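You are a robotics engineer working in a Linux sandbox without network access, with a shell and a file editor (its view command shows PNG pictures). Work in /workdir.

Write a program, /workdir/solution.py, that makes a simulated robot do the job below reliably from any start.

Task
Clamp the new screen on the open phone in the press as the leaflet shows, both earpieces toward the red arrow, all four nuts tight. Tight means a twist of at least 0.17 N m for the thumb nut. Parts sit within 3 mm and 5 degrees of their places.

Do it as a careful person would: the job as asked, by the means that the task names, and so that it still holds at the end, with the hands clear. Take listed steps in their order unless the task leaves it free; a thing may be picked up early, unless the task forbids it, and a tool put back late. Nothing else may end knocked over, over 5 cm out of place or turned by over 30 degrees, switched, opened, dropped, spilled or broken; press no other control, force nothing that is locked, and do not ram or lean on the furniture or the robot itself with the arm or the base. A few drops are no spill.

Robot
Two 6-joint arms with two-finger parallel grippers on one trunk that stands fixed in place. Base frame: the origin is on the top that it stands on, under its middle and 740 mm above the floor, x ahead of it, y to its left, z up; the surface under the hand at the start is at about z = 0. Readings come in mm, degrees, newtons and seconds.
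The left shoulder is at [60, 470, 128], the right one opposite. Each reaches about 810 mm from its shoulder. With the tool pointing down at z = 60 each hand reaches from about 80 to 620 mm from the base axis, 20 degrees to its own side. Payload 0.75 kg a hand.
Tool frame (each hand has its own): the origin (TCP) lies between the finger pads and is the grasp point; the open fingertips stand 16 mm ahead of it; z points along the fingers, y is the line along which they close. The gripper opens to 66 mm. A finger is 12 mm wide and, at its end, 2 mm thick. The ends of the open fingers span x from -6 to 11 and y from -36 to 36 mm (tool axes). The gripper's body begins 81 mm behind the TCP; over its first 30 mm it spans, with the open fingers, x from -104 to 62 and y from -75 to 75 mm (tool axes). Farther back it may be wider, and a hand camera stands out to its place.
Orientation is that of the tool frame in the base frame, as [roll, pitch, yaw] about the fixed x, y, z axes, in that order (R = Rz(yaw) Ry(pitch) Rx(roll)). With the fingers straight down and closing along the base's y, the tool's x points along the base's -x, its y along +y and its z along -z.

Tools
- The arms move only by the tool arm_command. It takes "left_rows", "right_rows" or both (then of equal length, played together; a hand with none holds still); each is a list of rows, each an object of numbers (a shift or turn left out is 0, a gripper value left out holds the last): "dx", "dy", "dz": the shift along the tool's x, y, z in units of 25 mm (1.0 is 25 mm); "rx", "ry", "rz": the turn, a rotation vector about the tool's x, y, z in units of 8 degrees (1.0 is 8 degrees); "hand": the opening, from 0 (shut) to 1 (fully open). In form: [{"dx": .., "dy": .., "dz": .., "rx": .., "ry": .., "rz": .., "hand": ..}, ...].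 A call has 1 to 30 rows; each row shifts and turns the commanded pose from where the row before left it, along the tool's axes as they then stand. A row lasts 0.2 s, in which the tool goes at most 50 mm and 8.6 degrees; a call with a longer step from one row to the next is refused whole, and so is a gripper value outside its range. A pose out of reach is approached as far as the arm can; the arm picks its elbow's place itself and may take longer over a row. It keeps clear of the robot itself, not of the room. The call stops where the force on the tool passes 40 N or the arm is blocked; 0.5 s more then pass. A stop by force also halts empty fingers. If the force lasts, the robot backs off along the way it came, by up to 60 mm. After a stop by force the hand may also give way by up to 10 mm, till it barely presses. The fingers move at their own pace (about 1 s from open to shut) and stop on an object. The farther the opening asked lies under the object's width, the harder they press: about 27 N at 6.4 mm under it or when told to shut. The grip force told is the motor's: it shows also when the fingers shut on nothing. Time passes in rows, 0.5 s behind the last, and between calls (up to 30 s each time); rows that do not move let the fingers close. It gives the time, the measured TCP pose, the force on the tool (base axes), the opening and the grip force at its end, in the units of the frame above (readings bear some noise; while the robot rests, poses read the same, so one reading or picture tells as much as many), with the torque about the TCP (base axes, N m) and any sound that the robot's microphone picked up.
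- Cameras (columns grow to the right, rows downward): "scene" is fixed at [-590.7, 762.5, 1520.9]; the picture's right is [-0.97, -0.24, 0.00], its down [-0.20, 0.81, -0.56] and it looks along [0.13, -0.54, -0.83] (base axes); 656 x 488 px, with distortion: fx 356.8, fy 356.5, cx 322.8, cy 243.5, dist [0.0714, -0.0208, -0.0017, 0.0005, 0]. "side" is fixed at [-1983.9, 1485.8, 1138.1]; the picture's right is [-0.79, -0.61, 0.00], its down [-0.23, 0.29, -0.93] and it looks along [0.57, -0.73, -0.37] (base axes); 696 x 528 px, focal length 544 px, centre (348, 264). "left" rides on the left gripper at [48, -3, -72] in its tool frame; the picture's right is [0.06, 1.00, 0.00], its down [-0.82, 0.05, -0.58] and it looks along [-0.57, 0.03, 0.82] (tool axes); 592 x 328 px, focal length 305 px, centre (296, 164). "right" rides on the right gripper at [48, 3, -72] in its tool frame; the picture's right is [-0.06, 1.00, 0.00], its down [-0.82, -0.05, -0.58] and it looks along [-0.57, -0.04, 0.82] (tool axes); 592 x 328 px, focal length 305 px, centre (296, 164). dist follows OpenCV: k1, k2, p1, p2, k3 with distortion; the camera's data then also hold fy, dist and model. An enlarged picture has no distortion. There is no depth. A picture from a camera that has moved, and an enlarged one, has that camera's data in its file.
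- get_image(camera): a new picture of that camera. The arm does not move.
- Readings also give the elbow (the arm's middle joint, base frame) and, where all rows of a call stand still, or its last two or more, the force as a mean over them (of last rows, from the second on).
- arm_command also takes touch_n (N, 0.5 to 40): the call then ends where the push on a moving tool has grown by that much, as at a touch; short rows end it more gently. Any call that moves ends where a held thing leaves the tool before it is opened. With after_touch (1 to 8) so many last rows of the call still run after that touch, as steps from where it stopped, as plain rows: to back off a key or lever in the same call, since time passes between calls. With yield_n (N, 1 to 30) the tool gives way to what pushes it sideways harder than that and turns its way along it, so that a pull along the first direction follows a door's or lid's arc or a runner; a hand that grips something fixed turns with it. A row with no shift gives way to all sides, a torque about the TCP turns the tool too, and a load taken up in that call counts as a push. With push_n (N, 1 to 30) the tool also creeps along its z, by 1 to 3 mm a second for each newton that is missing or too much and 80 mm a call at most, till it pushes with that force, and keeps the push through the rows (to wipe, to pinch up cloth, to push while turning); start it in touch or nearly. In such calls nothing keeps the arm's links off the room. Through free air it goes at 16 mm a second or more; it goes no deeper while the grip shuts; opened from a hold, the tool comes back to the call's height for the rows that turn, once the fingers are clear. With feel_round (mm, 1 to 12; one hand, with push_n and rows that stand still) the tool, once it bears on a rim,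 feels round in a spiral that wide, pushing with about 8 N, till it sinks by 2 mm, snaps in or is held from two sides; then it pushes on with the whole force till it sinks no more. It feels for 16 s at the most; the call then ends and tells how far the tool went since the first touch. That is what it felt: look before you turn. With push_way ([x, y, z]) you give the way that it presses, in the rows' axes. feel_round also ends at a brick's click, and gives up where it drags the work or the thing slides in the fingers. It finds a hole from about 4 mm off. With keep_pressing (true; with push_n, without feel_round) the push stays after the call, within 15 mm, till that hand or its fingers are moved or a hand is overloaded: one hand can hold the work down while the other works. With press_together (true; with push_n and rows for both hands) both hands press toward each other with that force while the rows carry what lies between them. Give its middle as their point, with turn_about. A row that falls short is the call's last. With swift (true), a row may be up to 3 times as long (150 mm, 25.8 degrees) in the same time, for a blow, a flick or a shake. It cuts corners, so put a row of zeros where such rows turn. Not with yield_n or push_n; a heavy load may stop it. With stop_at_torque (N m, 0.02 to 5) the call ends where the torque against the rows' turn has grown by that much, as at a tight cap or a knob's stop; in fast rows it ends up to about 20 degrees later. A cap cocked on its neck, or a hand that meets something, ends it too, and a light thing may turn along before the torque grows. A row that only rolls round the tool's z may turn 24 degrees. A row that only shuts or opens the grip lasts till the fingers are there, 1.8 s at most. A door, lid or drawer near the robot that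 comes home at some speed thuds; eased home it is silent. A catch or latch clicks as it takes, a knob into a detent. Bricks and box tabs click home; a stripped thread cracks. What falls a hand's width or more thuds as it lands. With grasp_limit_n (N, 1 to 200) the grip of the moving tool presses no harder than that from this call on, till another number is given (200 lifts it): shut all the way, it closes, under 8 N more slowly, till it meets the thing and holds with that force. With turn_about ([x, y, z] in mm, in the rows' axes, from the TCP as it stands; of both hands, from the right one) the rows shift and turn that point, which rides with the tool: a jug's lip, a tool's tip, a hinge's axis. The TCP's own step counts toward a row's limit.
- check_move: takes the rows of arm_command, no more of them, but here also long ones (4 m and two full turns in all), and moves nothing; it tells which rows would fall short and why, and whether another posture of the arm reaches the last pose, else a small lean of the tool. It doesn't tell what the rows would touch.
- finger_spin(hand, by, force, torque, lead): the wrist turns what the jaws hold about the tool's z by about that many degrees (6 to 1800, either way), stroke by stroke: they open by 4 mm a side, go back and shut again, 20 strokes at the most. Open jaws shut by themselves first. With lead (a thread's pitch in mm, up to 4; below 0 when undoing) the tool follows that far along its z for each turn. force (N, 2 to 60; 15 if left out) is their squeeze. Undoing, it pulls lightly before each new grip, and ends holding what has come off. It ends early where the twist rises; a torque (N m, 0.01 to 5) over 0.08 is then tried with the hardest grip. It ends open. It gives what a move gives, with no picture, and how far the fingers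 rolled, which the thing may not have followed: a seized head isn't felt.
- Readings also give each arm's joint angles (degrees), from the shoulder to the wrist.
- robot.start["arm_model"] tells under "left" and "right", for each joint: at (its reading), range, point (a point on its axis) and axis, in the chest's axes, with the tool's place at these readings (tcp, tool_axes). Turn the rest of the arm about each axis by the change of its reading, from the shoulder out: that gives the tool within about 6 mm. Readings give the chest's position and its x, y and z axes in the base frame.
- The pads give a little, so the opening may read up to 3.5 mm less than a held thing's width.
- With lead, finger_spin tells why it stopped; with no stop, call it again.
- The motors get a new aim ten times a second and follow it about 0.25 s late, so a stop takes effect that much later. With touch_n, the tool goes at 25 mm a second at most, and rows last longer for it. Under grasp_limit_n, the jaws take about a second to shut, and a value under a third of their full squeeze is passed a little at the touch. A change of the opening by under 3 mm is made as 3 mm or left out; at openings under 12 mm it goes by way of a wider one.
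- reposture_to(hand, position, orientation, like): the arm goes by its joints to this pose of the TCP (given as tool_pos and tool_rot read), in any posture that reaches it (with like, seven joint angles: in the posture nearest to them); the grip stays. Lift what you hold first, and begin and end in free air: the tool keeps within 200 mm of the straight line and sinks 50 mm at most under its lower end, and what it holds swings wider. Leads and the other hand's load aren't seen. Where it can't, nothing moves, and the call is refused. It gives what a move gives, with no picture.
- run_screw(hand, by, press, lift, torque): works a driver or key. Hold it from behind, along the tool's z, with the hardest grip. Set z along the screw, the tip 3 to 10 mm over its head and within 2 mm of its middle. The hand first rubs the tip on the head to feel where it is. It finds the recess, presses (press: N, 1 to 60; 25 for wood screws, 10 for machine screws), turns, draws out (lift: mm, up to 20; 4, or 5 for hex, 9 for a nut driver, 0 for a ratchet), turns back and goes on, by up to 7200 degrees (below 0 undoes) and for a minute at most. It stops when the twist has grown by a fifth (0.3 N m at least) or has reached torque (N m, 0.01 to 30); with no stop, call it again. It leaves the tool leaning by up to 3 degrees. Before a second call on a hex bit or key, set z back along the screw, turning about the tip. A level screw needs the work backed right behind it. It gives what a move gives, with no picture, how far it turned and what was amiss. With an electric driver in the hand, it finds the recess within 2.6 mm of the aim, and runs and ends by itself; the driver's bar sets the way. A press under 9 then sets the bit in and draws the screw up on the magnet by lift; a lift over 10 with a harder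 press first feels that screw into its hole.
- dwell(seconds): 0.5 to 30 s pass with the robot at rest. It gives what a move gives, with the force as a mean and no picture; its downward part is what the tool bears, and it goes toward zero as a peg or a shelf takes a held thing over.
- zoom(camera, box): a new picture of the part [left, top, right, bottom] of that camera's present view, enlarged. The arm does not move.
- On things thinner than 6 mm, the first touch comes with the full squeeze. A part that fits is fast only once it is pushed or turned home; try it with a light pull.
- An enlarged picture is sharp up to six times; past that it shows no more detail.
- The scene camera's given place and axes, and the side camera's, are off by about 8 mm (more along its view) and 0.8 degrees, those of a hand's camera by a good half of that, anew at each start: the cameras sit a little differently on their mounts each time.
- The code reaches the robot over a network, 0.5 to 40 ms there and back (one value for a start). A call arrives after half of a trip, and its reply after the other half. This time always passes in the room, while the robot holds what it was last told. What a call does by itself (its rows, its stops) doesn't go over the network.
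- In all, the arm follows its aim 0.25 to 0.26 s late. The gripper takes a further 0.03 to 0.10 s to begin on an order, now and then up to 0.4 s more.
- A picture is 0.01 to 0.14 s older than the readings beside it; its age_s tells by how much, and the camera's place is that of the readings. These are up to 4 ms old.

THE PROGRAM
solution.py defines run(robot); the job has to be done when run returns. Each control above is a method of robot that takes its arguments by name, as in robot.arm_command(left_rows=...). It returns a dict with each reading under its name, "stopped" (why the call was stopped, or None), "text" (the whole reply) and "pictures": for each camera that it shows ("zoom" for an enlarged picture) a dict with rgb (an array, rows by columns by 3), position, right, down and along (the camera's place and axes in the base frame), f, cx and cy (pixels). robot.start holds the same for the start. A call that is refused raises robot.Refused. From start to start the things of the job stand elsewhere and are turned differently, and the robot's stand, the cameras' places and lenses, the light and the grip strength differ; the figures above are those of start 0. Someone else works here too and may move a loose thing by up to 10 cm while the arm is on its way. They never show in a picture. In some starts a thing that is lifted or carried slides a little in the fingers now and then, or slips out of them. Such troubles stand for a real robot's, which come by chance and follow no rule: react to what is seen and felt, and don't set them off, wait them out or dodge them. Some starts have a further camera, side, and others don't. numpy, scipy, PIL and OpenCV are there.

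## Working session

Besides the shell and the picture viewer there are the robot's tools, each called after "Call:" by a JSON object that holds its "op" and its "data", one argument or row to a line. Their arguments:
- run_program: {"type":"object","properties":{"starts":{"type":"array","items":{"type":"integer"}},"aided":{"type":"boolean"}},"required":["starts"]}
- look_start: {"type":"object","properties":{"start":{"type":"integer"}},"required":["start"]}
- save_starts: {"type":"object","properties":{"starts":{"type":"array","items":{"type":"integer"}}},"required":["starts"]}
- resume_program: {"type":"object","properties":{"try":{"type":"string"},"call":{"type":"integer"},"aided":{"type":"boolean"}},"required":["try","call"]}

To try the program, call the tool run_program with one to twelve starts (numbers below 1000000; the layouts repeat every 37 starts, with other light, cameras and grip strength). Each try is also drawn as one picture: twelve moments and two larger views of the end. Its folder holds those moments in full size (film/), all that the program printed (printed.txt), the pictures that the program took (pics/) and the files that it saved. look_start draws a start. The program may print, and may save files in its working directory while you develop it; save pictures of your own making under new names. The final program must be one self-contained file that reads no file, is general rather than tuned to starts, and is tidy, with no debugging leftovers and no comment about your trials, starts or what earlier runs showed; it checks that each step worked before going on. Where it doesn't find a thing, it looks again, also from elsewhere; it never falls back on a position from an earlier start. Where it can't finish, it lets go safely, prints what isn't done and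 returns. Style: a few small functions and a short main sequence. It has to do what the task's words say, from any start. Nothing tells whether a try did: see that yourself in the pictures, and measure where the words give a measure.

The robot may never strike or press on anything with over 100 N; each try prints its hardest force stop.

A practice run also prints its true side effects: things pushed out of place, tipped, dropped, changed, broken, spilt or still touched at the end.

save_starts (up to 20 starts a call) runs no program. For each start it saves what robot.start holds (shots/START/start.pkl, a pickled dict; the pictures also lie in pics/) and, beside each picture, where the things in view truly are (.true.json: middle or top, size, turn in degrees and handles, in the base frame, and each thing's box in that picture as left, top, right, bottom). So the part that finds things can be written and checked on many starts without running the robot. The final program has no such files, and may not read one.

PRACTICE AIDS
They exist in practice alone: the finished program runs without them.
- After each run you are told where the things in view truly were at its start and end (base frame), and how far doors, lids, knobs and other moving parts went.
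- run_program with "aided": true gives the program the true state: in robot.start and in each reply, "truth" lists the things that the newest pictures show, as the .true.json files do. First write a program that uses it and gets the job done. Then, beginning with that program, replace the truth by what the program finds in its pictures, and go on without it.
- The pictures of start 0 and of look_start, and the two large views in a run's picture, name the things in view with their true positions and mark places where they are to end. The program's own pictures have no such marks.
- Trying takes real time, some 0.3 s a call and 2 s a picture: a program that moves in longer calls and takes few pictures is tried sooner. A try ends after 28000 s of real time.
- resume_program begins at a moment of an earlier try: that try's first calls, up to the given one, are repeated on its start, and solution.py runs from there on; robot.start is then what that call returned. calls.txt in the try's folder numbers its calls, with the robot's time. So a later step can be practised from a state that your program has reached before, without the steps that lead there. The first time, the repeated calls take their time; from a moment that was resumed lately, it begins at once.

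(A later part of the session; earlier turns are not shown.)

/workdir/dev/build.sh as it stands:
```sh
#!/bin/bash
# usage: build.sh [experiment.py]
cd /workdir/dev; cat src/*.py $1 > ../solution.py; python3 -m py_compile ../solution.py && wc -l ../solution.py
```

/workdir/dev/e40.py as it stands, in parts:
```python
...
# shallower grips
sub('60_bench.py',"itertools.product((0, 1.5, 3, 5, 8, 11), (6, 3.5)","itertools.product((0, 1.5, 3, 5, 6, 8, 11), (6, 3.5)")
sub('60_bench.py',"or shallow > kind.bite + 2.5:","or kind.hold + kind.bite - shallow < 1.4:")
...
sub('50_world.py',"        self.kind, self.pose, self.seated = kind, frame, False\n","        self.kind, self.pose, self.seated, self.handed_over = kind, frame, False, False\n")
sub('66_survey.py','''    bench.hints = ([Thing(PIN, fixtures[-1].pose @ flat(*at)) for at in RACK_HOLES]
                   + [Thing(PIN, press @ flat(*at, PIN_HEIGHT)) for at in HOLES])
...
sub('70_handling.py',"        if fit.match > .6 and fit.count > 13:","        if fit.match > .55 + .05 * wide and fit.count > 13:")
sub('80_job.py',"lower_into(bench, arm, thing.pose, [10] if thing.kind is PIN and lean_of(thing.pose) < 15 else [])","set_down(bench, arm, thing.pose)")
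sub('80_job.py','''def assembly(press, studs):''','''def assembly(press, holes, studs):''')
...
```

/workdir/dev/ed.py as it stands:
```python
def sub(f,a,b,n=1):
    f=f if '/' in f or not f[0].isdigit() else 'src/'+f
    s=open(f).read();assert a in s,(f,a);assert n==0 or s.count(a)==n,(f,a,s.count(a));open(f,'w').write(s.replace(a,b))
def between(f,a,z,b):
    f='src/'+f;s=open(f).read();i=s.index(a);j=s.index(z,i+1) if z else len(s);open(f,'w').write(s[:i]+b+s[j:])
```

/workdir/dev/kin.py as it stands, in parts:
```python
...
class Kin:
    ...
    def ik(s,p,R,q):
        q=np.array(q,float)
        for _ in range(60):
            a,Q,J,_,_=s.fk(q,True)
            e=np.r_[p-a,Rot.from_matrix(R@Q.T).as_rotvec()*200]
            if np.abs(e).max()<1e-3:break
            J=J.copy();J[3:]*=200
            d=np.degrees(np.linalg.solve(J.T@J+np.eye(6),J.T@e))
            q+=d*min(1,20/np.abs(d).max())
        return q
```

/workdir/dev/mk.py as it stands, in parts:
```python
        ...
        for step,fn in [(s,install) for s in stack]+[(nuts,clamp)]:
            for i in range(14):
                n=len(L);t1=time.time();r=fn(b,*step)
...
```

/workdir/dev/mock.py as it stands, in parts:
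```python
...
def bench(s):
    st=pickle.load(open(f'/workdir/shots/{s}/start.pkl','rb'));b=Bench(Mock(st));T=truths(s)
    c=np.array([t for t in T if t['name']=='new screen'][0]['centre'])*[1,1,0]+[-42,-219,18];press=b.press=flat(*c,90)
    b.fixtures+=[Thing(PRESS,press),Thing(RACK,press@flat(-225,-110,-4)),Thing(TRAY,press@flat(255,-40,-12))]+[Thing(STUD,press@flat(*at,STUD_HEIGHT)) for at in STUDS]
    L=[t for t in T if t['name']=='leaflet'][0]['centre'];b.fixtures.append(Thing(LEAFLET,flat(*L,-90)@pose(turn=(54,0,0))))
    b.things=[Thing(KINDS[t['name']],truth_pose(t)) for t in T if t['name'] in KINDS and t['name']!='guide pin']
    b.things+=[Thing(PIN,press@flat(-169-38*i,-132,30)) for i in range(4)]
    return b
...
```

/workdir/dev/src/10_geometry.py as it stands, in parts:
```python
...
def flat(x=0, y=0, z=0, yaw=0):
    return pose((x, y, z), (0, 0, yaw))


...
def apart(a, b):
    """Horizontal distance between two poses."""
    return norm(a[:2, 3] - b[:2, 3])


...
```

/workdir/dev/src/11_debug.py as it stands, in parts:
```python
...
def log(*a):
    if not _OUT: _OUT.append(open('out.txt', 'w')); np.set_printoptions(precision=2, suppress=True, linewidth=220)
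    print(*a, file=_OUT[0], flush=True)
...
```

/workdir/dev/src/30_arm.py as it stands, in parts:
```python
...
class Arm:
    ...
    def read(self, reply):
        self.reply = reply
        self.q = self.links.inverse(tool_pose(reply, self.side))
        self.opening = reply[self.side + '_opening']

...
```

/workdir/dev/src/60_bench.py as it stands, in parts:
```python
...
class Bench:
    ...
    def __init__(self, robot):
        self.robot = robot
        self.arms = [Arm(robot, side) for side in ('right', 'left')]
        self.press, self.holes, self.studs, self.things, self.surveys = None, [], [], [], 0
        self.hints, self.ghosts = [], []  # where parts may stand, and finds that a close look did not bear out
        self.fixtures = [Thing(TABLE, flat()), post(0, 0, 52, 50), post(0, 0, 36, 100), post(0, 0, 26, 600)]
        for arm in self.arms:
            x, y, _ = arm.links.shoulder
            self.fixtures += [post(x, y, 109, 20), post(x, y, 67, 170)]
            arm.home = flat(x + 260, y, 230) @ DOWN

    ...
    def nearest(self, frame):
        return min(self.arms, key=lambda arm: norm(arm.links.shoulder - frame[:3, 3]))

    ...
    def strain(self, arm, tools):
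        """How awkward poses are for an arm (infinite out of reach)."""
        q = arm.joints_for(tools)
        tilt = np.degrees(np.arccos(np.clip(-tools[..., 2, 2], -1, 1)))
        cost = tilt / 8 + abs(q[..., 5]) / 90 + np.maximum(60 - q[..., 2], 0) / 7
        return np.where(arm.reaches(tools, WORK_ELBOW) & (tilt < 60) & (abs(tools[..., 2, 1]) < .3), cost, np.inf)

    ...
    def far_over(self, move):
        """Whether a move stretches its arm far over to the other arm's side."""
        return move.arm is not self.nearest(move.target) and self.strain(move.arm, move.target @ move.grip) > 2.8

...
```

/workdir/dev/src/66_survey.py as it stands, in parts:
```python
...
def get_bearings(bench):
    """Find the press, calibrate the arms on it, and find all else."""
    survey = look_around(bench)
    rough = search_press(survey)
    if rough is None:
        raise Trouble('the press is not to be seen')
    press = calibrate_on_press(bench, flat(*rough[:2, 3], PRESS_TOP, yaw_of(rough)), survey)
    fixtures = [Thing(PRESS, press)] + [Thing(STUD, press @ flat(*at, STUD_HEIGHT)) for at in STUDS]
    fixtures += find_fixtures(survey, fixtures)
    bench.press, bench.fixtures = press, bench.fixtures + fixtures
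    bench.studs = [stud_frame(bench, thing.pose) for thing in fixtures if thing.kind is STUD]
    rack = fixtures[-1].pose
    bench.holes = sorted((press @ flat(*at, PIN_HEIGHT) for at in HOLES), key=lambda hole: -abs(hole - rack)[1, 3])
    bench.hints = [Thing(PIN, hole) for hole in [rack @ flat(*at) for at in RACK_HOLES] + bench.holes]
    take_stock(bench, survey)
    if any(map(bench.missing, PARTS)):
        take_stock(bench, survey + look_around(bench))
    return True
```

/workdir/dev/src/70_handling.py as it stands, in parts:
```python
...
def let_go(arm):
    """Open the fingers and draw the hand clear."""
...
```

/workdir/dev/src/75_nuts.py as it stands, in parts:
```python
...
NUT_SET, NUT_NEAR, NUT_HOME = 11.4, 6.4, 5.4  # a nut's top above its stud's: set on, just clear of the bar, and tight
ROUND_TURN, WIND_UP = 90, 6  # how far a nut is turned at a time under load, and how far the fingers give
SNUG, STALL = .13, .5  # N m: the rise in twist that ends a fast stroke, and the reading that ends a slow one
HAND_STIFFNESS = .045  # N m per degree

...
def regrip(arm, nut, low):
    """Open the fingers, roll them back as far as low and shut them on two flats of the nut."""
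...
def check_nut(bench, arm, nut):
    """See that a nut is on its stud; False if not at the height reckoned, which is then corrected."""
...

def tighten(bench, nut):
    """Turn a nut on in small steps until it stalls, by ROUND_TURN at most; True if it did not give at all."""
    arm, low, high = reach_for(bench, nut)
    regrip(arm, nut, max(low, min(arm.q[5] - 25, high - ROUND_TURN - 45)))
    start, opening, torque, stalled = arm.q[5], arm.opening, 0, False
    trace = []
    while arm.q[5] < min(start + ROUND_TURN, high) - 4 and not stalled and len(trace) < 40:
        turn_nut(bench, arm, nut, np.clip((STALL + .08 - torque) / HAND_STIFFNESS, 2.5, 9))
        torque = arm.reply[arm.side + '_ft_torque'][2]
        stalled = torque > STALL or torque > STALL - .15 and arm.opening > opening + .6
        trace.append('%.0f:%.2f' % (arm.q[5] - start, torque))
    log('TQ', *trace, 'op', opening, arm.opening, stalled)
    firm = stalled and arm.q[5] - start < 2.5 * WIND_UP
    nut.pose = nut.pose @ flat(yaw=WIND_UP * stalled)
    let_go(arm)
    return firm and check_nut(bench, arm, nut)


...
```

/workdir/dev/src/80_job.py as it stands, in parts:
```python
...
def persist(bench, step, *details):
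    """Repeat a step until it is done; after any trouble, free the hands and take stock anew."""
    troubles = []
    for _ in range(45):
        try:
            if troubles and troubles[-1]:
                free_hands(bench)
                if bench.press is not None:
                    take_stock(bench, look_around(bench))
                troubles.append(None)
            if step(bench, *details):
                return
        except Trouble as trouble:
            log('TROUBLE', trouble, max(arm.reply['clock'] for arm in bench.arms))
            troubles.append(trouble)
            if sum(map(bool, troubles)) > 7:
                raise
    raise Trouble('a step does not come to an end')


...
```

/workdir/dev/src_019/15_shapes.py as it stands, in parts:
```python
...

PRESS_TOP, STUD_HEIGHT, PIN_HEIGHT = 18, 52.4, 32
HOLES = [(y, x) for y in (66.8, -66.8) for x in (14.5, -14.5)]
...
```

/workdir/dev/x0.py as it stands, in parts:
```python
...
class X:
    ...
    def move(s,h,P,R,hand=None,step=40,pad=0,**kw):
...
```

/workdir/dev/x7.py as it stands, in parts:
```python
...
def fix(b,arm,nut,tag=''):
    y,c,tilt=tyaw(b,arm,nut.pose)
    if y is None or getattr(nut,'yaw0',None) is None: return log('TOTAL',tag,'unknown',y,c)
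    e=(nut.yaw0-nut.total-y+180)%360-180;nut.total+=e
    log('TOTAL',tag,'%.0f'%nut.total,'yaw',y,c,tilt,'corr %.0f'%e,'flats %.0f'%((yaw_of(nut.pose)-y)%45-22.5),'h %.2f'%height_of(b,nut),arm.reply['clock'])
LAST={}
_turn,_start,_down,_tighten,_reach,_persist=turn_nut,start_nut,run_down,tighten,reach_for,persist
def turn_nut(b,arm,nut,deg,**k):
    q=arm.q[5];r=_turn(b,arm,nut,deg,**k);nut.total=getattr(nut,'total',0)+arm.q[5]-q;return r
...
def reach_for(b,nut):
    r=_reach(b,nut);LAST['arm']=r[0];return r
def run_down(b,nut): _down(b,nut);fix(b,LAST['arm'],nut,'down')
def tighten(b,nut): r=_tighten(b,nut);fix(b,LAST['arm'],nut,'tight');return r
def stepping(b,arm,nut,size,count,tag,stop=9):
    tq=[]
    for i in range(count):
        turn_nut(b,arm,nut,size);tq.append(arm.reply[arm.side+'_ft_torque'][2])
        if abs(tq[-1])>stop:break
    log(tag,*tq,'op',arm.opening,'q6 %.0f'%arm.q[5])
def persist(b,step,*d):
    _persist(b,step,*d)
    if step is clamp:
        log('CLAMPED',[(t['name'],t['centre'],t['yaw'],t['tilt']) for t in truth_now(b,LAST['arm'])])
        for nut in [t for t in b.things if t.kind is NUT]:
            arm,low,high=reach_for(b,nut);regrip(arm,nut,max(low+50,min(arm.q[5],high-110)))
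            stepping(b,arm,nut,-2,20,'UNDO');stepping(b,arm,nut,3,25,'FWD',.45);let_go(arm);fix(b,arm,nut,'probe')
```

```bash
cd /workdir/dev; cat > e41.py <<'EOF'
from ed import *
sub('15_shapes.py',"PRESS_TOP, STUD_HEIGHT, PIN_HEIGHT = 18, 52.4, 32","PRESS_TOP, STUD_HEIGHT, PIN_HEIGHT, PIN_DEPTH = 18, 52.4, 32, 12")
sub('66_survey.py',"key=lambda hole: -abs(hole - rack)[1, 3])","key=lambda hole: -apart(hole, rack))")
between('75_nuts.py','def tighten(bench',None,'''def tighten(bench, nut, limit):
    """Turn a nut on in small steps until the twist reads this much, by ROUND_TURN at most; returns how far it went."""
    arm, low, high = reach_for(bench, nut)
    regrip(arm, nut, max(low, min(arm.q[5] - 25, high - ROUND_TURN - 45)))
    start, opening, torque = arm.q[5], arm.opening, 0
    trace = []
    for _ in range(40):
        turn_nut(bench, arm, nut, np.clip((limit + .08 - torque) / HAND_STIFFNESS, 2.5 if limit == STALL else 4, 9))
        torque = arm.reply[arm.side + '_ft_torque'][2]
        stalled = torque > limit or torque > STALL - .15 and arm.opening > opening + .6
        trace.append('%.0f:%.2f' % (arm.q[5] - start, torque))
        if stalled or arm.q[5] > min(start + ROUND_TURN, high) - 4:
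            break
    log('TQ', *trace, 'op', opening, arm.opening, stalled, limit)
    turned = arm.q[5] - start if stalled else ROUND_TURN
    nut.pose = nut.pose @ flat(yaw=min(torque / HAND_STIFFNESS, WIND_UP))
    let_go(arm)
    return turned if limit < STALL or turned > FIRM or check_nut(bench, arm, nut) else ROUND_TURN


def nut_order(bench, nuts):
    return sorted(nuts, key=lambda nut: np.arctan2(*(nut.middle - bench.press[:3, 3])[:2]))


def tighten_nuts(bench, nuts):
    """One round of the nuts, each time a little tighter, so that they share the load; True if none gave any more."""
    limit = TWISTS[bench.round]
    farthest = max([tighten(bench, nut, limit) for nut in nut_order(bench, nuts)])
    bench.round += farthest < ROUND_TURN and limit < STALL
    return limit == STALL and farthest <= FIRM
''')
sub('75_nuts.py',"ROUND_TURN, WIND_UP = 90, 6  # how far a nut is turned at a time under load, and how far the fingers give\n",
"ROUND_TURN, WIND_UP, FIRM = 90, 6, 15  # the most that a nut is turned in a round; how far the fingers give; no turn\n")
sub('75_nuts.py',"HAND_STIFFNESS = .045","TWISTS = (.16, .19, .22, .25, .28, .31, .34, .38, STALL)  # the readings that the rounds go up to\nHAND_STIFFNESS = .045")
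sub('60_bench.py',"        self.hints, self.ghosts","        self.round = 0  # of tightening\n        self.hints, self.ghosts")
sub('80_job.py',"for _ in range(45):","for _ in range(60):")
EOF
python3 e41.py; python3 - <<'EOF'
s=open('/workdir/dev/x7.py').read()
s=s.replace("def tighten(b,nut): r=_tighten(b,nut);fix(b,LAST['arm'],nut,'tight');return r","""def tighten(b,nut,limit): r=_tighten(b,nut,limit);fix(b,LAST['arm'],nut,'tight');return r
_order,_run=nut_order,run
def nut_order(b,nuts):
    o=_order(b,nuts)
    return [o[i] for i in (0,2,1,3)] if LAST['v']==1 else o
def run(robot):
    global TWISTS
    LAST['v']=v=int(abs(sum(robot.start['right_tool_pos'])+sum(robot.start['pictures']['scene']['position']))*10)%3
    if v==2: TWISTS=(.17,.22,.27,.32,.37,STALL)
    log('VARIANT',v)
    _run(robot)""")
s=s.replace("stepping(b,arm,nut,-2,20,'UNDO');stepping(b,arm,nut,3,25,'FWD',.45)","stepping(b,arm,nut,-2,12,'UNDO');stepping(b,arm,nut,3,25,'FWD',.5)")
open('/workdir/dev/x8.py','w').write(s)
EOF
export OMP_NUM_THREADS=1; ./build.sh x8.py; (python3 mk.py 0 1 2 3 4 5 6 7 8 9 > /tmp/mkA.txt 2>&1 &); python3 mk.py 10 11 12 13 14 15 16 17 18 19 > /tmp/mkB.txt 2>&1; sleep 10; cat /tmp/mkA.txt /tmp/mkB.txt
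```

```text
1749 ../solution.py
== 0 [] 8s  pin:r  pin:r  pin:r  pin:r bed:l hone:l reen:l pad:l late:r  bar:r  bar:r  nut:r  nut:r  nut:r ASIDE  nut:r(p9)  nut:r TROUBLE endless
== 1 [2] 17s ASIDE  pin:r(p8)  pin:l(p10) ASIDE  pin:r  pin:l(p8)  pin:r  pin:r bed:l hone:l reen:l pad:l late:r(p16) ASIDE  bar:r  bar:l ASIDE  nut:r ASIDE  bar:r  bar:l  nut:l  nut:r ASIDE  nut:l(p8)  nut:l ASIDE  nut:r  nut:l TROUBLE endless
== 2 [1] 16s  pin:r(p8)  pin:r(p8)  pin:r  pin:r bed:l(p16) hone:l(p25) reen:l(p25) pad:l(p25) ASIDE  nut:r late:r  bar:r  bar:r  nut:r  nut:r  nut:r  nut:r TROUBLE endless
== 3 [3] 20s ASIDE  pin:r(p8)  pin:l(p13) ASIDE  pin:r  pin:l(p13)  pin:r  pin:r bed:l hone:l reen:l pad:l ASIDE  nut:l late:l  bar:r(p8) ASIDE  bar:r  bar:l  nut:l  nut:r ASIDE  nut:r  nut:l ASIDE  nut:r  nut:l TROUBLE endless
== 4 [] 14s ASIDE  pin:r  pin:l ASIDE  pin:r  pin:l  pin:r  pin:r bed:l hone:l reen:l pad:l late:r  bar:r ASIDE  bar:r  bar:l  nut:l  nut:r ASIDE  nut:r  nut:l ASIDE  nut:r  nut:l TROUBLE endless
== 5 [] 30s  pin:r  pin:r  pin:r  pin:r bed:l hone:l reen:l pad:l late:r  bar:r  bar:r  nut:r  nut:r  nut:r ASIDE  nut:l(p34) 19s  nut:r TROUBLE endless
== 6 [] 11s  pin:r  pin:r  pin:r  pin:r bed:l hone:l reen:l pad:l late:r  bar:r(p8)  bar:r(p8)  nut:r  nut:r  nut:r  nut:r TROUBLE endless
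== 7 [4] 18s ASIDE  pin:r  pin:l(p8) ASIDE  pin:r  pin:l(p8)  pin:r  pin:r bed:l hone:l reen:l pad:l late:l ASIDE  bar:r  bar:l ASIDE  bar:r  bar:r  nut:r ASIDE  nut:l(p12)  nut:l ASIDE  nut:r  nut:l ASIDE  nut:r  nut:l TROUBLE endless
== 8 [2] 20s  pin:r(p8) ASIDE  pin:r  pin:r(p8)  pin:r  pin:r bed:l(p16) hone:l(p25) reen:l(p25) pad:l(p25) late:r  bar:r  bar:r  nut:r  nut:r  nut:r ASIDE  nut:r(p16)  nut:r TROUBLE endless
== 9 [] 11s  pin:r  pin:r  pin:r  pin:r bed:l hone:l reen:l pad:l late:r(p8)  bar:r(p13) ASIDE  nut:r  bar:r  nut:r  nut:r  nut:r  nut:r TROUBLE endless
== 10 [] 9s  pin:r  pin:r  pin:r  pin:r bed:l hone:l(p13) reen:l pad:l(p13) ASIDE  nut:r late:r  bar:r  bar:r  nut:r  nut:r  nut:r  nut:r TROUBLE endless
push clamp bar [ 223. -425.    5.] [ 163. -382.   18.  -17.   29.   58.] [55. -0.  0.]
== 11 [] 66s  pin:r  pin:r  pin:r  pin:r bed:l hone:l reen:l pad:l late:r  bar:r ASIDE  nut:r 26s 27s  bar:r  nut:r  nut:r  nut:r ASIDE  nut:r(p12)  nut:r TROUBLE endless
== 12 [] 12s  pin:r  pin:r  pin:r  pin:r bed:l hone:l reen:l pad:l late:r  bar:r  bar:r  nut:r  nut:r  nut:r ASIDE  nut:r(p8)  nut:l TROUBLE endless
== 13 [] 18s  pin:r(p8)  pin:r(p8)  pin:r  pin:r bed:l(p24) hone:l(p25) reen:l(p25) pad:l(p25) ASIDE  nut:r late:r  bar:r  bar:r  nut:r  nut:r  nut:r  nut:r TROUBLE endless
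== 14 [] 13s  pin:r  pin:r  pin:r  pin:r bed:l hone:l reen:l pad:l ASIDE  nut:r late:r  bar:l ASIDE  nut:r(p16)  bar:r  nut:r  nut:r  nut:l  nut:r TROUBLE endless
== 15 [] 10s  pin:r  pin:r  pin:r  pin:r bed:l hone:l reen:l pad:l late:r  bar:r  bar:r  nut:l  nut:r  nut:r ASIDE  nut:r(p16) ASIDE  nut:r(p16)  nut:r TROUBLE endless
== 16 [] 20s  pin:r  pin:r  pin:r  pin:r bed:l hone:l reen:l pad:l late:r  bar:l  bar:r  nut:r  nut:r  nut:r ASIDE  nut:r(p8)  nut:l TROUBLE endless
== 17 [] 8s ASIDE  pin:r  pin:l ASIDE  pin:r  pin:l  pin:r  pin:r bed:l hone:l reen:l pad:l late:r  bar:l  bar:r  nut:r  nut:r  nut:r ASIDE  nut:r  nut:l TROUBLE endless
== 18 [] 15s ASIDE  pin:r  pin:l ASIDE  pin:r  pin:l  pin:r  pin:r bed:l hone:l reen:l pad:l late:r  bar:r ASIDE  bar:r  bar:r(p8)  nut:r  nut:r  nut:r ASIDE  nut:r  nut:l TROUBLE endless
== 19 [] 19s  pin:r(p8)  pin:r(p8)  pin:r  pin:r bed:l(p16) hone:l(p25) reen:l(p25) pad:l(p25) late:r  bar:r  bar:r  nut:r  nut:r  nut:r ASIDE  nut:r(p9)  nut:r TROUBLE endless
```

```bash
cd /workdir/dev; cat > e42.py <<'EOF'
from ed import *
sub('60_bench.py',"        return move.arm is not self.nearest(move.target) and self.strain(move.arm, move.target @ move.grip) > 2.8",
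"        over = -move.target[1, 3] * np.sign(move.arm.links.shoulder[1])\n        return over > 25 and self.strain(move.arm, move.target @ move.grip) > 2.8")
sub('mk.py',"range(14)","range(26)")
EOF
python3 e42.py; export OMP_NUM_THREADS=1; ./build.sh x8.py; (python3 mk.py 1 3 4 > /tmp/mkA.txt 2>&1 &); python3 mk.py 7 8 17 18 > /tmp/mkB.txt 2>&1; sleep 5; cat /tmp/mkA.txt /tmp/mkB.txt
```

```text
1750 ../solution.py
== 1 [2] 18s ASIDE  pin:r(p8)  pin:l(p10) ASIDE  pin:r  pin:l(p8)  pin:r  pin:r bed:l hone:l reen:l pad:l late:r(p16)  bar:r ASIDE  nut:r ASIDE  bar:r  bar:l  nut:l  nut:r ASIDE  nut:l(p8)  nut:l ASIDE  nut:r  nut:l
== 3 [3] 21s ASIDE  pin:r(p8)  pin:l(p13) ASIDE  pin:r  pin:l(p13)  pin:r  pin:r bed:l hone:l reen:l pad:l ASIDE  nut:l late:l  bar:r(p8) ASIDE  bar:r  bar:l  nut:l  nut:r ASIDE  nut:r  nut:l ASIDE  nut:r  nut:l
== 4 [] 14s ASIDE  pin:r  pin:l ASIDE  pin:r  pin:l  pin:r  pin:r bed:l hone:l reen:l pad:l late:r  bar:r ASIDE  bar:r  bar:l  nut:l  nut:r ASIDE  nut:r  nut:l ASIDE  nut:r  nut:l
== 7 [4] 21s ASIDE  pin:r  pin:l(p8) ASIDE  pin:r  pin:l(p8)  pin:r  pin:r bed:l hone:l reen:l pad:l late:l  bar:r ASIDE  bar:r  bar:l  nut:r ASIDE  nut:l(p12)  nut:l ASIDE  nut:r  nut:l ASIDE  nut:r  nut:l
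== 8 [2] 20s  pin:r(p8)  pin:r(p8)  pin:r  pin:r bed:l(p16) hone:l(p25) reen:l(p25) pad:l(p25) late:r  bar:r  bar:r  nut:r  nut:r  nut:r ASIDE  nut:r(p16)  nut:r
== 17 [] 9s ASIDE  pin:r  pin:l ASIDE  pin:r  pin:l  pin:r  pin:r bed:l hone:l reen:l pad:l late:r  bar:l  bar:r  nut:r  nut:r  nut:r ASIDE  nut:r  nut:l
== 18 [] 15s ASIDE  pin:r  pin:l ASIDE  pin:r  pin:l  pin:r  pin:r bed:l hone:l reen:l pad:l late:r  bar:r ASIDE  bar:r  bar:r(p8)  nut:r  nut:r  nut:r ASIDE  nut:r  nut:l
```

Call:
{"op": "run_program", "data": {
  "starts": [20,21,22,23,24,25,26,27,28,29,30,31],
  "aided": true
}}

```text
start 20: the program ran to its end; ended at 2738 s after 2801 calls; force stops 1, the hardest at 40 N; side effects: none; picture: runs/028_start20/film.png
truly, at the start (base frame, mm): press bed middle [258.0, 324.0, 18.0], turned 0.0 degrees; open phone middle [180.0, 214.0, 18.0], turned -90.0 degrees; new screen middle [258.0, 214.0, 15.0], turned -90.0 degrees; press pad middle [336.0, 214.0, 18.0], turned -90.0 degrees; pressure plate middle [68.0, -274.0, 4.0], turned 86.0 degrees; guide pin middle [348.0, -174.0, 26.0], turned 90.0 degrees; guide pin middle [348.0, -212.0, 26.0], turned 90.0 degrees; guide pin middle [348.0, -250.0, 26.0], turned 90.0 degrees; guide pin middle [348.0, -288.0, 26.0], turned 90.0 degrees; clamp bar middle [63.0, -139.0, 5.0], turned -133.0 degrees; clamp bar middle [187.0, -222.0, 5.0], turned 73.0 degrees; thumb nut middle [194.0, -169.0, 7.0], turned -107.0 degrees; thumb nut middle [174.0, -370.0, 7.0], turned 110.0 degrees; thumb nut middle [272.0, -350.0, 7.0], turned -7.0 degrees; thumb nut middle [257.0, -400.0, 7.0], turned 65.0 degrees; leaflet middle [487.0, -6.0, 133.0], turned -90.0 degrees
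truly, at the end (base frame, mm): press bed middle [218.0, -6.0, 21.0], turned -90.0 degrees; open phone middle [218.0, -6.0, 29.0], turned -90.0 degrees; new screen middle [219.0, -7.0, 34.0], turned -90.0 degrees; press pad middle [218.0, -7.0, 40.0], turned -90.0 degrees; pressure plate middle [219.0, -6.0, 48.0], turned 90.0 degrees; guide pin middle [204.0, 61.0, 28.0], turned 90.0 degrees; guide pin middle [233.0, 61.0, 28.0], turned -180.0 degrees; guide pin middle [233.0, -73.0, 28.0], turned 120.0 degrees; guide pin middle [203.0, -73.0, 28.0], turned 150.0 degrees; clamp bar middle [219.0, -44.0, 57.0], turned -90.0 degrees; clamp bar middle [219.0, 32.0, 57.0], turned 90.0 degrees; thumb nut middle [185.0, -44.0, 69.0], turned 131.0 degrees; thumb nut middle [251.0, -44.0, 69.0], turned 46.0 degrees; thumb nut middle [185.0, 32.0, 69.0], turned -51.0 degrees; thumb nut middle [251.0, 32.0, 69.0], turned -65.0 degrees

start 21: the program ran to its end; ended at 4507 s after 4692 calls; force stops 0; side effects: none; picture: runs/028_start21/film.png
truly, at the start (base frame, mm): press bed middle [258.0, 324.0, 18.0], turned 0.0 degrees; open phone middle [180.0, 214.0, 18.0], turned -90.0 degrees; new screen middle [258.0, 214.0, 15.0], turned -90.0 degrees; press pad middle [336.0, 214.0, 18.0], turned -90.0 degrees; pressure plate middle [200.0, -229.0, 4.0], turned -169.0 degrees; guide pin middle [348.0, -174.0, 26.0], turned 90.0 degrees; guide pin middle [348.0, -212.0, 26.0], turned 90.0 degrees; guide pin middle [348.0, -250.0, 26.0], turned 90.0 degrees; guide pin middle [348.0, -288.0, 26.0], turned 90.0 degrees; clamp bar middle [104.0, -16.0, 5.0], turned -82.0 degrees; clamp bar middle [340.0, -384.0, 5.0], turned -62.0 degrees;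 thumb nut middle [305.0, -27.0, 7.0], turned -37.0 degrees; leaflet middle [485.0, 40.0, 133.0], turned -90.0 degrees
truly, at the end (base frame, mm): press bed middle [218.0, -8.0, 21.0], turned -91.0 degrees; open phone middle [218.0, -7.0, 29.0], turned -90.0 degrees; new screen middle [218.0, -8.0, 35.0], turned -88.0 degrees; press pad middle [218.0, -8.0, 40.0], turned -88.0 degrees; pressure plate middle [218.0, -7.0, 48.0], turned -91.0 degrees; guide pin middle [204.0, 61.0, 28.0], turned 150.0 degrees; guide pin middle [232.0, 61.0, 28.0], turned 150.0 degrees; guide pin middle [231.0, -74.0, 28.0], turned 134.0 degrees; guide pin middle [204.0, -74.0, 28.0], turned 165.0 degrees; clamp bar middle [217.0, -45.0, 57.0], turned -90.0 degrees; clamp bar middle [218.0, 32.0, 57.0], turned -90.0 degrees; thumb nut middle [251.0, -44.0, 69.0], turned 153.0 degrees; thumb nut middle [251.0, 32.0, 69.0], turned 156.0 degrees; thumb nut middle [185.0, 32.0, 69.0], turned -79.0 degrees; thumb nut middle [185.0, -44.0, 69.0], turned -15.0 degrees

start 22: the program ran to its end; ended at 1239 s after 1189 calls; force stops 4, the hardest at 52 N; side effects: none; picture: runs/028_start22/film.png
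truly, at the start (base frame, mm): press bed middle [237.0, 379.0, 17.0], turned -4.0 degrees; open phone middle [130.0, 264.0, 18.0], turned -90.0 degrees; new screen middle [208.0, 264.0, 15.0], turned -90.0 degrees; press pad middle [288.0, 265.0, 18.0], turned -92.0 degrees; pressure plate middle [-34.0, -146.0, 4.0], turned 68.0 degrees; clamp bar middle [121.0, -262.0, 5.0], turned -86.0 degrees; clamp bar middle [330.0, -313.0, 5.0], turned 112.0 degrees; thumb nut middle [-53.0, -133.0, 15.0], turned -175.0 degrees; thumb nut middle [175.0, -183.0, 7.0], turned 69.0 degrees; thumb nut middle [60.0, -133.0, 7.0], turned -56.0 degrees; leaflet middle [431.0, 58.0, 133.0], turned -90.0 degrees
truly, at the end (base frame, mm): press bed middle [168.0, 43.0, 22.0], turned -90.0 degrees; open phone middle [168.0, 43.0, 30.0], turned -90.0 degrees; new screen middle [168.0, 43.0, 35.0], turned -90.0 degrees; press pad middle [168.0, 42.0, 41.0], turned -90.0 degrees; pressure plate middle [-34.0, -146.0, 4.0], turned 68.0 degrees; guide pin middle [182.0, -23.0, 28.0], turned 112.0 degrees; guide pin middle [154.0, -23.0, 28.0], turned 150.0 degrees; clamp bar middle [121.0, -262.0, 5.0], turned -86.0 degrees; clamp bar middle [330.0, -313.0, 5.0], turned 112.0 degrees; thumb nut middle [-53.0, -133.0, 15.0], turned -175.0 degrees; thumb nut middle [175.0, -183.0, 7.0], turned 69.0 degrees; thumb nut middle [60.0, -133.0, 7.0], turned -56.0 degrees; thumb nut middle [160.0, -130.0, 7.0], turned -79.0 degrees
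Not done: clamp bar, pressure plate, thumb nut, tightening the nuts, as the pressure plate is no longer where it was.

start 23: the program ran to its end; ended at 2615 s after 2755 calls; force stops 0; side effects: none; picture: runs/028_start23/film.png
truly, at the start (base frame, mm): press bed middle [411.0, 281.0, 18.0], turned -3.0 degrees; open phone middle [330.0, 164.0, 18.0], turned -90.0 degrees; new screen middle [408.0, 164.0, 15.0], turned -90.0 degrees; press pad middle [486.0, 164.0, 18.0], turned -90.0 degrees; pressure plate middle [101.0, -133.0, 4.0], turned 39.0 degrees; guide pin middle [498.0, -224.0, 26.0], turned 90.0 degrees; guide pin middle [498.0, -262.0, 26.0], turned 90.0 degrees; guide pin middle [498.0, -300.0, 26.0], turned 90.0 degrees; guide pin middle [498.0, -338.0, 26.0], turned 90.0 degrees; clamp bar middle [369.0, -251.0, 5.0], turned 148.0 degrees; clamp bar middle [208.0, -267.0, 5.0], turned -86.0 degrees; thumb nut middle [576.0, -389.0, 7.0], turned 118.0 degrees; thumb nut middle [296.0, -113.0, 9.0], turned 36.0 degrees; thumb nut middle [258.0, -372.0, 7.0], turned 103.0 degrees; thumb nut middle [472.0, -108.0, 7.0], turned -148.0 degrees; leaflet middle [637.0, -56.0, 133.0], turned -90.0 degrees
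truly, at the end (base frame, mm): press bed middle [369.0, -57.0, 21.0], turned -90.0 degrees; open phone middle [368.0, -57.0, 29.0], turned -90.0 degrees; new screen middle [367.0, -58.0, 35.0], turned -90.0 degrees; press pad middle [368.0, -57.0, 40.0], turned -90.0 degrees; pressure plate middle [368.0, -55.0, 48.0], turned 90.0 degrees; guide pin middle [354.0, 11.0, 28.0], turned 120.0 degrees; guide pin middle [382.0, 11.0, 28.0], turned 90.0 degrees; guide pin middle [382.0, -124.0, 28.0], turned 122.0 degrees; clamp bar middle [368.0, -94.0, 57.0], turned 90.0 degrees; clamp bar middle [368.0, -17.0, 57.0], turned -90.0 degrees; thumb nut middle [401.0, -18.0, 69.0], turned 99.0 degrees; thumb nut middle [401.0, -94.0, 69.0], turned 56.0 degrees; thumb nut middle [335.0, -18.0, 69.0], turned -14.0 degrees; thumb nut middle [335.0, -94.0, 69.0], turned 94.0 degrees

start 24: the program ran to its end; ended at 3647 s after 3835 calls; force stops 0; side effects: none; picture: runs/028_start24/film.png
truly, at the start (base frame, mm): press bed middle [309.0, 372.0, 18.0], turned 1.0 degrees; open phone middle [230.0, 264.0, 18.0], turned -90.0 degrees; new screen middle [308.0, 264.0, 15.0], turned -90.0 degrees; press pad middle [386.0, 264.0, 18.0], turned -90.0 degrees; pressure plate middle [98.0, -160.0, 4.0], turned 176.0 degrees; guide pin middle [398.0, -124.0, 26.0], turned 90.0 degrees; guide pin middle [398.0, -162.0, 26.0], turned 90.0 degrees; guide pin middle [398.0, -200.0, 26.0], turned 90.0 degrees; guide pin middle [398.0, -238.0, 26.0], turned 90.0 degrees; clamp bar middle [160.0, -229.0, 5.0], turned 77.0 degrees; clamp bar middle [134.0, 33.0, 5.0], turned -52.0 degrees; thumb nut middle [313.0, -189.0, 7.0], turned -9.0 degrees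; thumb nut middle [452.0, -303.0, 7.0], turned 135.0 degrees; thumb nut middle [150.0, -153.0, 15.0], turned -27.0 degrees; thumb nut middle [254.0, -122.0, 7.0], turned -145.0 degrees; leaflet middle [520.0, -37.0, 133.0], turned -89.0 degrees
truly, at the end (base frame, mm): press bed middle [268.0, 44.0, 21.0], turned -90.0 degrees; open phone middle [268.0, 43.0, 29.0], turned -90.0 degrees; new screen middle [268.0, 43.0, 34.0], turned -90.0 degrees; press pad middle [269.0, 43.0, 40.0], turned -90.0 degrees; pressure plate middle [268.0, 44.0, 48.0], turned -90.0 degrees; guide pin middle [282.0, -23.0, 28.0], turned 60.0 degrees; guide pin middle [253.0, -23.0, 28.0], turned 90.0 degrees; clamp bar middle [268.0, 82.0, 57.0], turned -91.0 degrees; clamp bar middle [269.0, 6.0, 57.0], turned -90.0 degrees; thumb nut middle [235.0, 82.0, 68.0], turned -112.0 degrees; thumb nut middle [301.0, 82.0, 69.0], turned -74.0 degrees; thumb nut middle [235.0, 6.0, 68.0], turned -157.0 degrees; thumb nut middle [301.0, 6.0, 69.0], turned 123.0 degrees

start 25: the program ran to its end; ended at 2818 s after 2874 calls; force stops 0; side effects: none; picture: runs/028_start25/film.png
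truly, at the start (base frame, mm): press bed middle [258.0, 324.0, 18.0], turned 0.0 degrees; open phone middle [180.0, 214.0, 18.0], turned -90.0 degrees; new screen middle [261.0, 212.0, 15.0], turned -91.0 degrees; press pad middle [336.0, 214.0, 18.0], turned -90.0 degrees; pressure plate middle [113.0, -163.0, 4.0], turned -130.0 degrees; guide pin middle [348.0, -174.0, 26.0], turned 90.0 degrees; guide pin middle [348.0, -212.0, 26.0], turned 90.0 degrees; guide pin middle [348.0, -250.0, 26.0], turned 90.0 degrees; guide pin middle [348.0, -288.0, 26.0], turned 90.0 degrees; clamp bar middle [186.0, -346.0, 5.0], turned 85.0 degrees; clamp bar middle [382.0, -380.0, 5.0], turned -147.0 degrees; thumb nut middle [355.0, 51.0, 7.0], turned -106.0 degrees; thumb nut middle [247.0, -257.0, 7.0], turned -122.0 degrees; thumb nut middle [218.0, -403.0, 7.0], turned 13.0 degrees; thumb nut middle [115.0, -288.0, 7.0], turned -82.0 degrees; leaflet middle [487.0, -6.0, 133.0], turned -90.0 degrees
truly, at the end (base frame, mm): press bed middle [219.0, -6.0, 21.0], turned -90.0 degrees; open phone middle [218.0, -6.0, 29.0], turned -90.0 degrees; new screen middle [217.0, -7.0, 34.0], turned -90.0 degrees; press pad middle [218.0, -7.0, 40.0], turned -90.0 degrees; pressure plate middle [218.0, -5.0, 48.0], turned -90.0 degrees; guide pin middle [233.0, -73.0, 28.0], turned 120.0 degrees; guide pin middle [204.0, -73.0, 28.0], turned 150.0 degrees; clamp bar middle [217.0, -44.0, 57.0], turned 90.0 degrees; clamp bar middle [217.0, 32.0, 57.0], turned -90.0 degrees; thumb nut middle [185.0, 32.0, 69.0], turned 108.0 degrees; thumb nut middle [185.0, -44.0, 68.0], turned 145.0 degrees; thumb nut middle [251.0, 32.0, 69.0], turned -56.0 degrees; thumb nut middle [251.0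, -44.0, 69.0], turned 122.0 degrees

start 26: the program ran to its end; ended at 2799 s after 2955 calls; force stops 5, the hardest at 40 N; side effects: none; picture: runs/028_start26/film.png
truly, at the start (base frame, mm): press bed middle [408.0, 274.0, 18.0], turned 0.0 degrees; open phone middle [330.0, 164.0, 18.0], turned -90.0 degrees; new screen middle [408.0, 164.0, 15.0], turned -90.0 degrees; press pad middle [486.0, 164.0, 18.0], turned -90.0 degrees; pressure plate middle [175.0, -47.0, 4.0], turned -63.0 degrees; guide pin middle [498.0, -224.0, 26.0], turned 90.0 degrees; guide pin middle [498.0, -262.0, 26.0], turned 90.0 degrees; guide pin middle [498.0, -300.0, 26.0], turned 90.0 degrees; guide pin middle [498.0, -338.0, 26.0], turned 90.0 degrees; clamp bar middle [163.0, -266.0, 5.0], turned -167.0 degrees; clamp bar middle [589.0, -349.0, 5.0], turned 78.0 degrees; thumb nut middle [355.0, -417.0, 7.0], turned -57.0 degrees; thumb nut middle [307.0, -223.0, 7.0], turned 78.0 degrees; thumb nut middle [425.0, -454.0, 7.0], turned -70.0 degrees; thumb nut middle [596.0, -383.0, 12.0], turned -42.0 degrees; leaflet middle [637.0, -56.0, 133.0], turned -90.0 degrees
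truly, at the end (base frame, mm): press bed middle [368.0, -56.0, 21.0], turned -90.0 degrees; open phone middle [368.0, -56.0, 29.0], turned -89.0 degrees; new screen middle [368.0, -56.0, 35.0], turned -90.0 degrees; press pad middle [368.0, -57.0, 40.0], turned -90.0 degrees; pressure plate middle [368.0, -55.0, 48.0], turned -90.0 degrees; guide pin middle [353.0, 11.0, 28.0], turned 118.0 degrees; guide pin middle [382.0, 11.0, 28.0], turned 87.0 degrees; guide pin middle [383.0, -123.0, 28.0], turned 120.0 degrees; guide pin middle [354.0, -123.0, 28.0], turned 90.0 degrees; clamp bar middle [369.0, -94.0, 57.0], turned 90.0 degrees; clamp bar middle [368.0, -19.0, 57.0], turned 90.0 degrees; thumb nut middle [335.0, -94.0, 68.0], turned 173.0 degrees; thumb nut middle [401.0, -94.0, 69.0], turned -5.0 degrees; thumb nut middle [335.0, -18.0, 69.0], turned -85.0 degrees; thumb nut middle [401.0, -18.0, 69.0], turned -173.0 degrees

start 27: the program ran to its end; ended at 3426 s after 3311 calls; force stops 0; side effects: none; picture: runs/028_start27/film.png
truly, at the start (base frame, mm): press bed middle [308.0, 324.0, 18.0], turned 0.0 degrees; open phone middle [230.0, 214.0, 18.0], turned -90.0 degrees; new screen middle [308.0, 214.0, 15.0], turned -90.0 degrees; press pad middle [386.0, 214.0, 18.0], turned -90.0 degrees; pressure plate middle [231.0, -315.0, 4.0], turned -70.0 degrees; guide pin middle [398.0, -174.0, 26.0], turned 90.0 degrees; guide pin middle [398.0, -212.0, 26.0], turned 90.0 degrees; guide pin middle [398.0, -250.0, 26.0], turned 90.0 degrees; guide pin middle [398.0, -288.0, 26.0], turned 90.0 degrees; clamp bar middle [518.0, -335.0, 5.0], turned 136.0 degrees; clamp bar middle [77.0, -144.0, 5.0], turned 155.0 degrees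; thumb nut middle [254.0, -255.0, 12.0], turned -63.0 degrees; thumb nut middle [378.0, 90.0, 7.0], turned 33.0 degrees; thumb nut middle [402.0, 10.0, 7.0], turned 167.0 degrees; thumb nut middle [187.0, -96.0, 7.0], turned -94.0 degrees; leaflet middle [537.0, -6.0, 133.0], turned -90.0 degrees
truly, at the end (base frame, mm): press bed middle [268.0, -8.0, 21.0], turned -90.0 degrees; open phone middle [268.0, -8.0, 29.0], turned -89.0 degrees; new screen middle [268.0, -9.0, 35.0], turned -89.0 degrees; press pad middle [268.0, -9.0, 40.0], turned -89.0 degrees; pressure plate middle [267.0, -6.0, 48.0], turned -90.0 degrees; guide pin middle [254.0, 61.0, 28.0], turned 137.0 degrees; guide pin middle [282.0, 61.0, 28.0], turned 90.0 degrees; guide pin middle [281.0, -74.0, 28.0], turned 105.0 degrees; guide pin middle [252.0, -75.0, 28.0], turned 135.0 degrees; clamp bar middle [268.0, 33.0, 57.0], turned -90.0 degrees; clamp bar middle [267.0, -45.0, 57.0], turned 90.0 degrees; thumb nut middle [301.0, -44.0, 69.0], turned -68.0 degrees; thumb nut middle [235.0, 32.0, 69.0], turned -97.0 degrees; thumb nut middle [301.0, 32.0, 69.0], turned -168.0 degrees; thumb nut middle [235.0, -44.0, 69.0], turned -148.0 degrees

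start 28: the program ran to its end; ended at 2566 s after 2617 calls; force stops 0; side effects: none; picture: runs/028_start28/film.png
truly, at the start (base frame, mm): press bed middle [232.0, 327.0, 18.0], turned -6.0 degrees; open phone middle [180.0, 214.0, 18.0], turned -90.0 degrees; new screen middle [258.0, 214.0, 15.0], turned -90.0 degrees; press pad middle [336.0, 214.0, 18.0], turned -90.0 degrees; pressure plate middle [213.0, -197.0, 4.0], turned -121.0 degrees; guide pin middle [348.0, -174.0, 26.0], turned 90.0 degrees; guide pin middle [348.0, -212.0, 26.0], turned 90.0 degrees; guide pin middle [348.0, -250.0, 26.0], turned 90.0 degrees; guide pin middle [348.0, -288.0, 26.0], turned 90.0 degrees; clamp bar middle [384.0, -360.0, 5.0], turned -108.0 degrees; clamp bar middle [195.0, -326.0, 5.0], turned -178.0 degrees; thumb nut middle [277.0, 118.0, 7.0], turned -106.0 degrees; thumb nut middle [322.0, -71.0, 7.0], turned 60.0 degrees; thumb nut middle [283.0, -384.0, 7.0], turned -58.0 degrees; leaflet middle [487.0, -6.0, 133.0], turned -90.0 degrees
truly, at the end (base frame, mm): press bed middle [218.0, -7.0, 21.0], turned -90.0 degrees; open phone middle [218.0, -6.0, 29.0], turned -90.0 degrees; new screen middle [218.0, -5.0, 35.0], turned -90.0 degrees; press pad middle [219.0, -5.0, 40.0], turned -90.0 degrees; pressure plate middle [218.0, -5.0, 48.0], turned -90.0 degrees; guide pin middle [203.0, 61.0, 28.0], turned 150.0 degrees; guide pin middle [233.0, 61.0, 28.0], turned 180.0 degrees; guide pin middle [233.0, -73.0, 28.0], turned 108.0 degrees; guide pin middle [204.0, -73.0, 28.0], turned 138.0 degrees; clamp bar middle [218.0, 32.0, 57.0], turned -89.0 degrees; clamp bar middle [219.0, -44.0, 57.0], turned 90.0 degrees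; thumb nut middle [185.0, -44.0, 69.0], turned -180.0 degrees; thumb nut middle [185.0, 32.0, 69.0], turned -52.0 degrees; thumb nut middle [251.0, 32.0, 69.0], turned -76.0 degrees; thumb nut middle [251.0, -44.0, 69.0], turned 116.0 degrees

start 29: the program ran to its end; ended at 2803 s after 2879 calls; force stops 0; side effects: none; picture: runs/028_start29/film.png
truly, at the start (base frame, mm): press bed middle [433.0, 381.0, 18.0], turned 4.0 degrees; open phone middle [330.0, 264.0, 18.0], turned -90.0 degrees; new screen middle [408.0, 264.0, 15.0], turned -90.0 degrees; press pad middle [486.0, 261.0, 18.0], turned -92.0 degrees; pressure plate middle [264.0, -312.0, 4.0], turned 50.0 degrees; guide pin middle [498.0, -124.0, 26.0], turned 90.0 degrees; guide pin middle [498.0, -162.0, 26.0], turned 90.0 degrees; guide pin middle [498.0, -200.0, 26.0], turned 90.0 degrees; guide pin middle [498.0, -238.0, 26.0], turned 90.0 degrees; clamp bar middle [129.0, -50.0, 5.0], turned 95.0 degrees; clamp bar middle [535.0, -371.0, 5.0], turned 53.0 degrees; thumb nut middle [347.0, -320.0, 7.0], turned -145.0 degrees; thumb nut middle [443.0, -316.0, 7.0], turned -35.0 degrees; thumb nut middle [226.0, -110.0, 7.0], turned -106.0 degrees; thumb nut middle [282.0, -101.0, 7.0], turned 3.0 degrees; leaflet middle [637.0, 44.0, 133.0], turned -90.0 degrees
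truly, at the end (base frame, mm): press bed middle [368.0, 44.0, 21.0], turned -90.0 degrees; open phone middle [368.0, 44.0, 29.0], turned -90.0 degrees; new screen middle [368.0, 44.0, 35.0], turned -90.0 degrees; press pad middle [368.0, 44.0, 40.0], turned -90.0 degrees; pressure plate middle [368.0, 46.0, 48.0], turned 89.0 degrees; guide pin middle [354.0, 111.0, 28.0], turned 90.0 degrees; guide pin middle [383.0, 111.0, 28.0], turned 150.0 degrees; guide pin middle [354.0, -23.0, 28.0], turned 90.0 degrees; guide pin middle [383.0, -23.0, 28.0], turned 90.0 degrees; clamp bar middle [367.0, 81.0, 57.0], turned 90.0 degrees; clamp bar middle [368.0, 6.0, 57.0], turned 90.0 degrees; thumb nut middle [401.0, 6.0, 69.0], turned 87.0 degrees; thumb nut middle [335.0, 82.0, 69.0], turned -19.0 degrees; thumb nut middle [401.0, 82.0, 69.0], turned -127.0 degrees; thumb nut middle [335.0, 6.0, 69.0], turned -38.0 degrees

start 30: the program ran to its end; ended at 3377 s after 3408 calls; force stops 0; side effects: none; picture: runs/028_start30/film.png
truly, at the start (base frame, mm): press bed middle [258.0, 324.0, 18.0], turned 0.0 degrees; open phone middle [180.0, 214.0, 18.0], turned -90.0 degrees; new screen middle [258.0, 214.0, 15.0], turned -90.0 degrees; press pad middle [336.0, 214.0, 18.0], turned -90.0 degrees; pressure plate middle [189.0, -277.0, 4.0], turned -85.0 degrees; guide pin middle [348.0, -174.0, 26.0], turned 90.0 degrees; guide pin middle [348.0, -212.0, 26.0], turned 90.0 degrees; guide pin middle [348.0, -250.0, 26.0], turned 90.0 degrees; guide pin middle [348.0, -288.0, 26.0], turned 90.0 degrees; clamp bar middle [408.0, -397.0, 5.0], turned -32.0 degrees; clamp bar middle [112.0, -110.0, 5.0], turned 72.0 degrees; thumb nut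 middle [256.0, -227.0, 7.0], turned -180.0 degrees; thumb nut middle [302.0, -12.0, 7.0], turned -41.0 degrees; thumb nut middle [260.0, -403.0, 7.0], turned 2.0 degrees; thumb nut middle [135.0, -164.0, 7.0], turned 14.0 degrees; leaflet middle [487.0, -6.0, 133.0], turned -90.0 degrees
truly, at the end (base frame, mm): press bed middle [218.0, -6.0, 21.0], turned -90.0 degrees; open phone middle [218.0, -6.0, 29.0], turned -90.0 degrees; new screen middle [218.0, -8.0, 34.0], turned -90.0 degrees; press pad middle [218.0, -7.0, 40.0], turned -89.0 degrees; pressure plate middle [218.0, -6.0, 48.0], turned -89.0 degrees; guide pin middle [203.0, 61.0, 28.0], turned 90.0 degrees; guide pin middle [232.0, 61.0, 28.0], turned 90.0 degrees; guide pin middle [233.0, -74.0, 28.0], turned 105.0 degrees; guide pin middle [203.0, -74.0, 28.0], turned 135.0 degrees; clamp bar middle [219.0, 33.0, 57.0], turned -90.0 degrees; clamp bar middle [219.0, -44.0, 57.0], turned 90.0 degrees; thumb nut middle [251.0, -44.0, 69.0], turned 75.0 degrees; thumb nut middle [185.0, -44.0, 69.0], turned -86.0 degrees; thumb nut middle [251.0, 32.0, 69.0], turned -92.0 degrees; thumb nut middle [185.0, 32.0, 69.0], turned -130.0 degrees

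start 31: the program ran to its end; ended at 2892 s after 3094 calls; force stops 1, the hardest at 40 N; side effects: none; picture: runs/028_start31/film.png
truly, at the start (base frame, mm): press bed middle [412.0, 274.0, 18.0], turned -1.0 degrees; open phone middle [330.0, 164.0, 18.0], turned -90.0 degrees; new screen middle [408.0, 164.0, 15.0], turned -90.0 degrees; press pad middle [486.0, 164.0, 18.0], turned -90.0 degrees; pressure plate middle [357.0, -404.0, 4.0], turned 163.0 degrees; guide pin middle [498.0, -224.0, 26.0], turned 90.0 degrees; guide pin middle [498.0, -262.0, 26.0], turned 90.0 degrees; guide pin middle [498.0, -300.0, 26.0], turned 90.0 degrees; guide pin middle [498.0, -338.0, 26.0], turned 90.0 degrees; clamp bar middle [327.0, -204.0, 5.0], turned 84.0 degrees; clamp bar middle [599.0, -389.0, 5.0], turned -120.0 degrees; thumb nut middle [488.0, -50.0, 7.0], turned 146.0 degrees; thumb nut middle [347.0, -278.0, 7.0], turned 80.0 degrees; leaflet middle [637.0, -56.0, 133.0], turned -90.0 degrees
truly, at the end (base frame, mm): press bed middle [369.0, -56.0, 21.0], turned -90.0 degrees; open phone middle [369.0, -56.0, 29.0], turned -90.0 degrees; new screen middle [367.0, -58.0, 34.0], turned -90.0 degrees; press pad middle [369.0, -59.0, 40.0], turned -90.0 degrees; pressure plate middle [368.0, -56.0, 48.0], turned -90.0 degrees; guide pin middle [354.0, 11.0, 28.0], turned 120.0 degrees; guide pin middle [382.0, 11.0, 28.0], turned 90.0 degrees; clamp bar middle [367.0, -94.0, 57.0], turned 89.0 degrees; clamp bar middle [369.0, -17.0, 57.0], turned -90.0 degrees; thumb nut middle [401.0, -18.0, 69.0], turned -2.0 degrees; thumb nut middle [401.0, -94.0, 69.0], turned -113.0 degrees; thumb nut middle [335.0, -18.0, 69.0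], turned 18.0 degrees; thumb nut middle [335.0, -94.0, 68.0], turned -60.0 degrees
```

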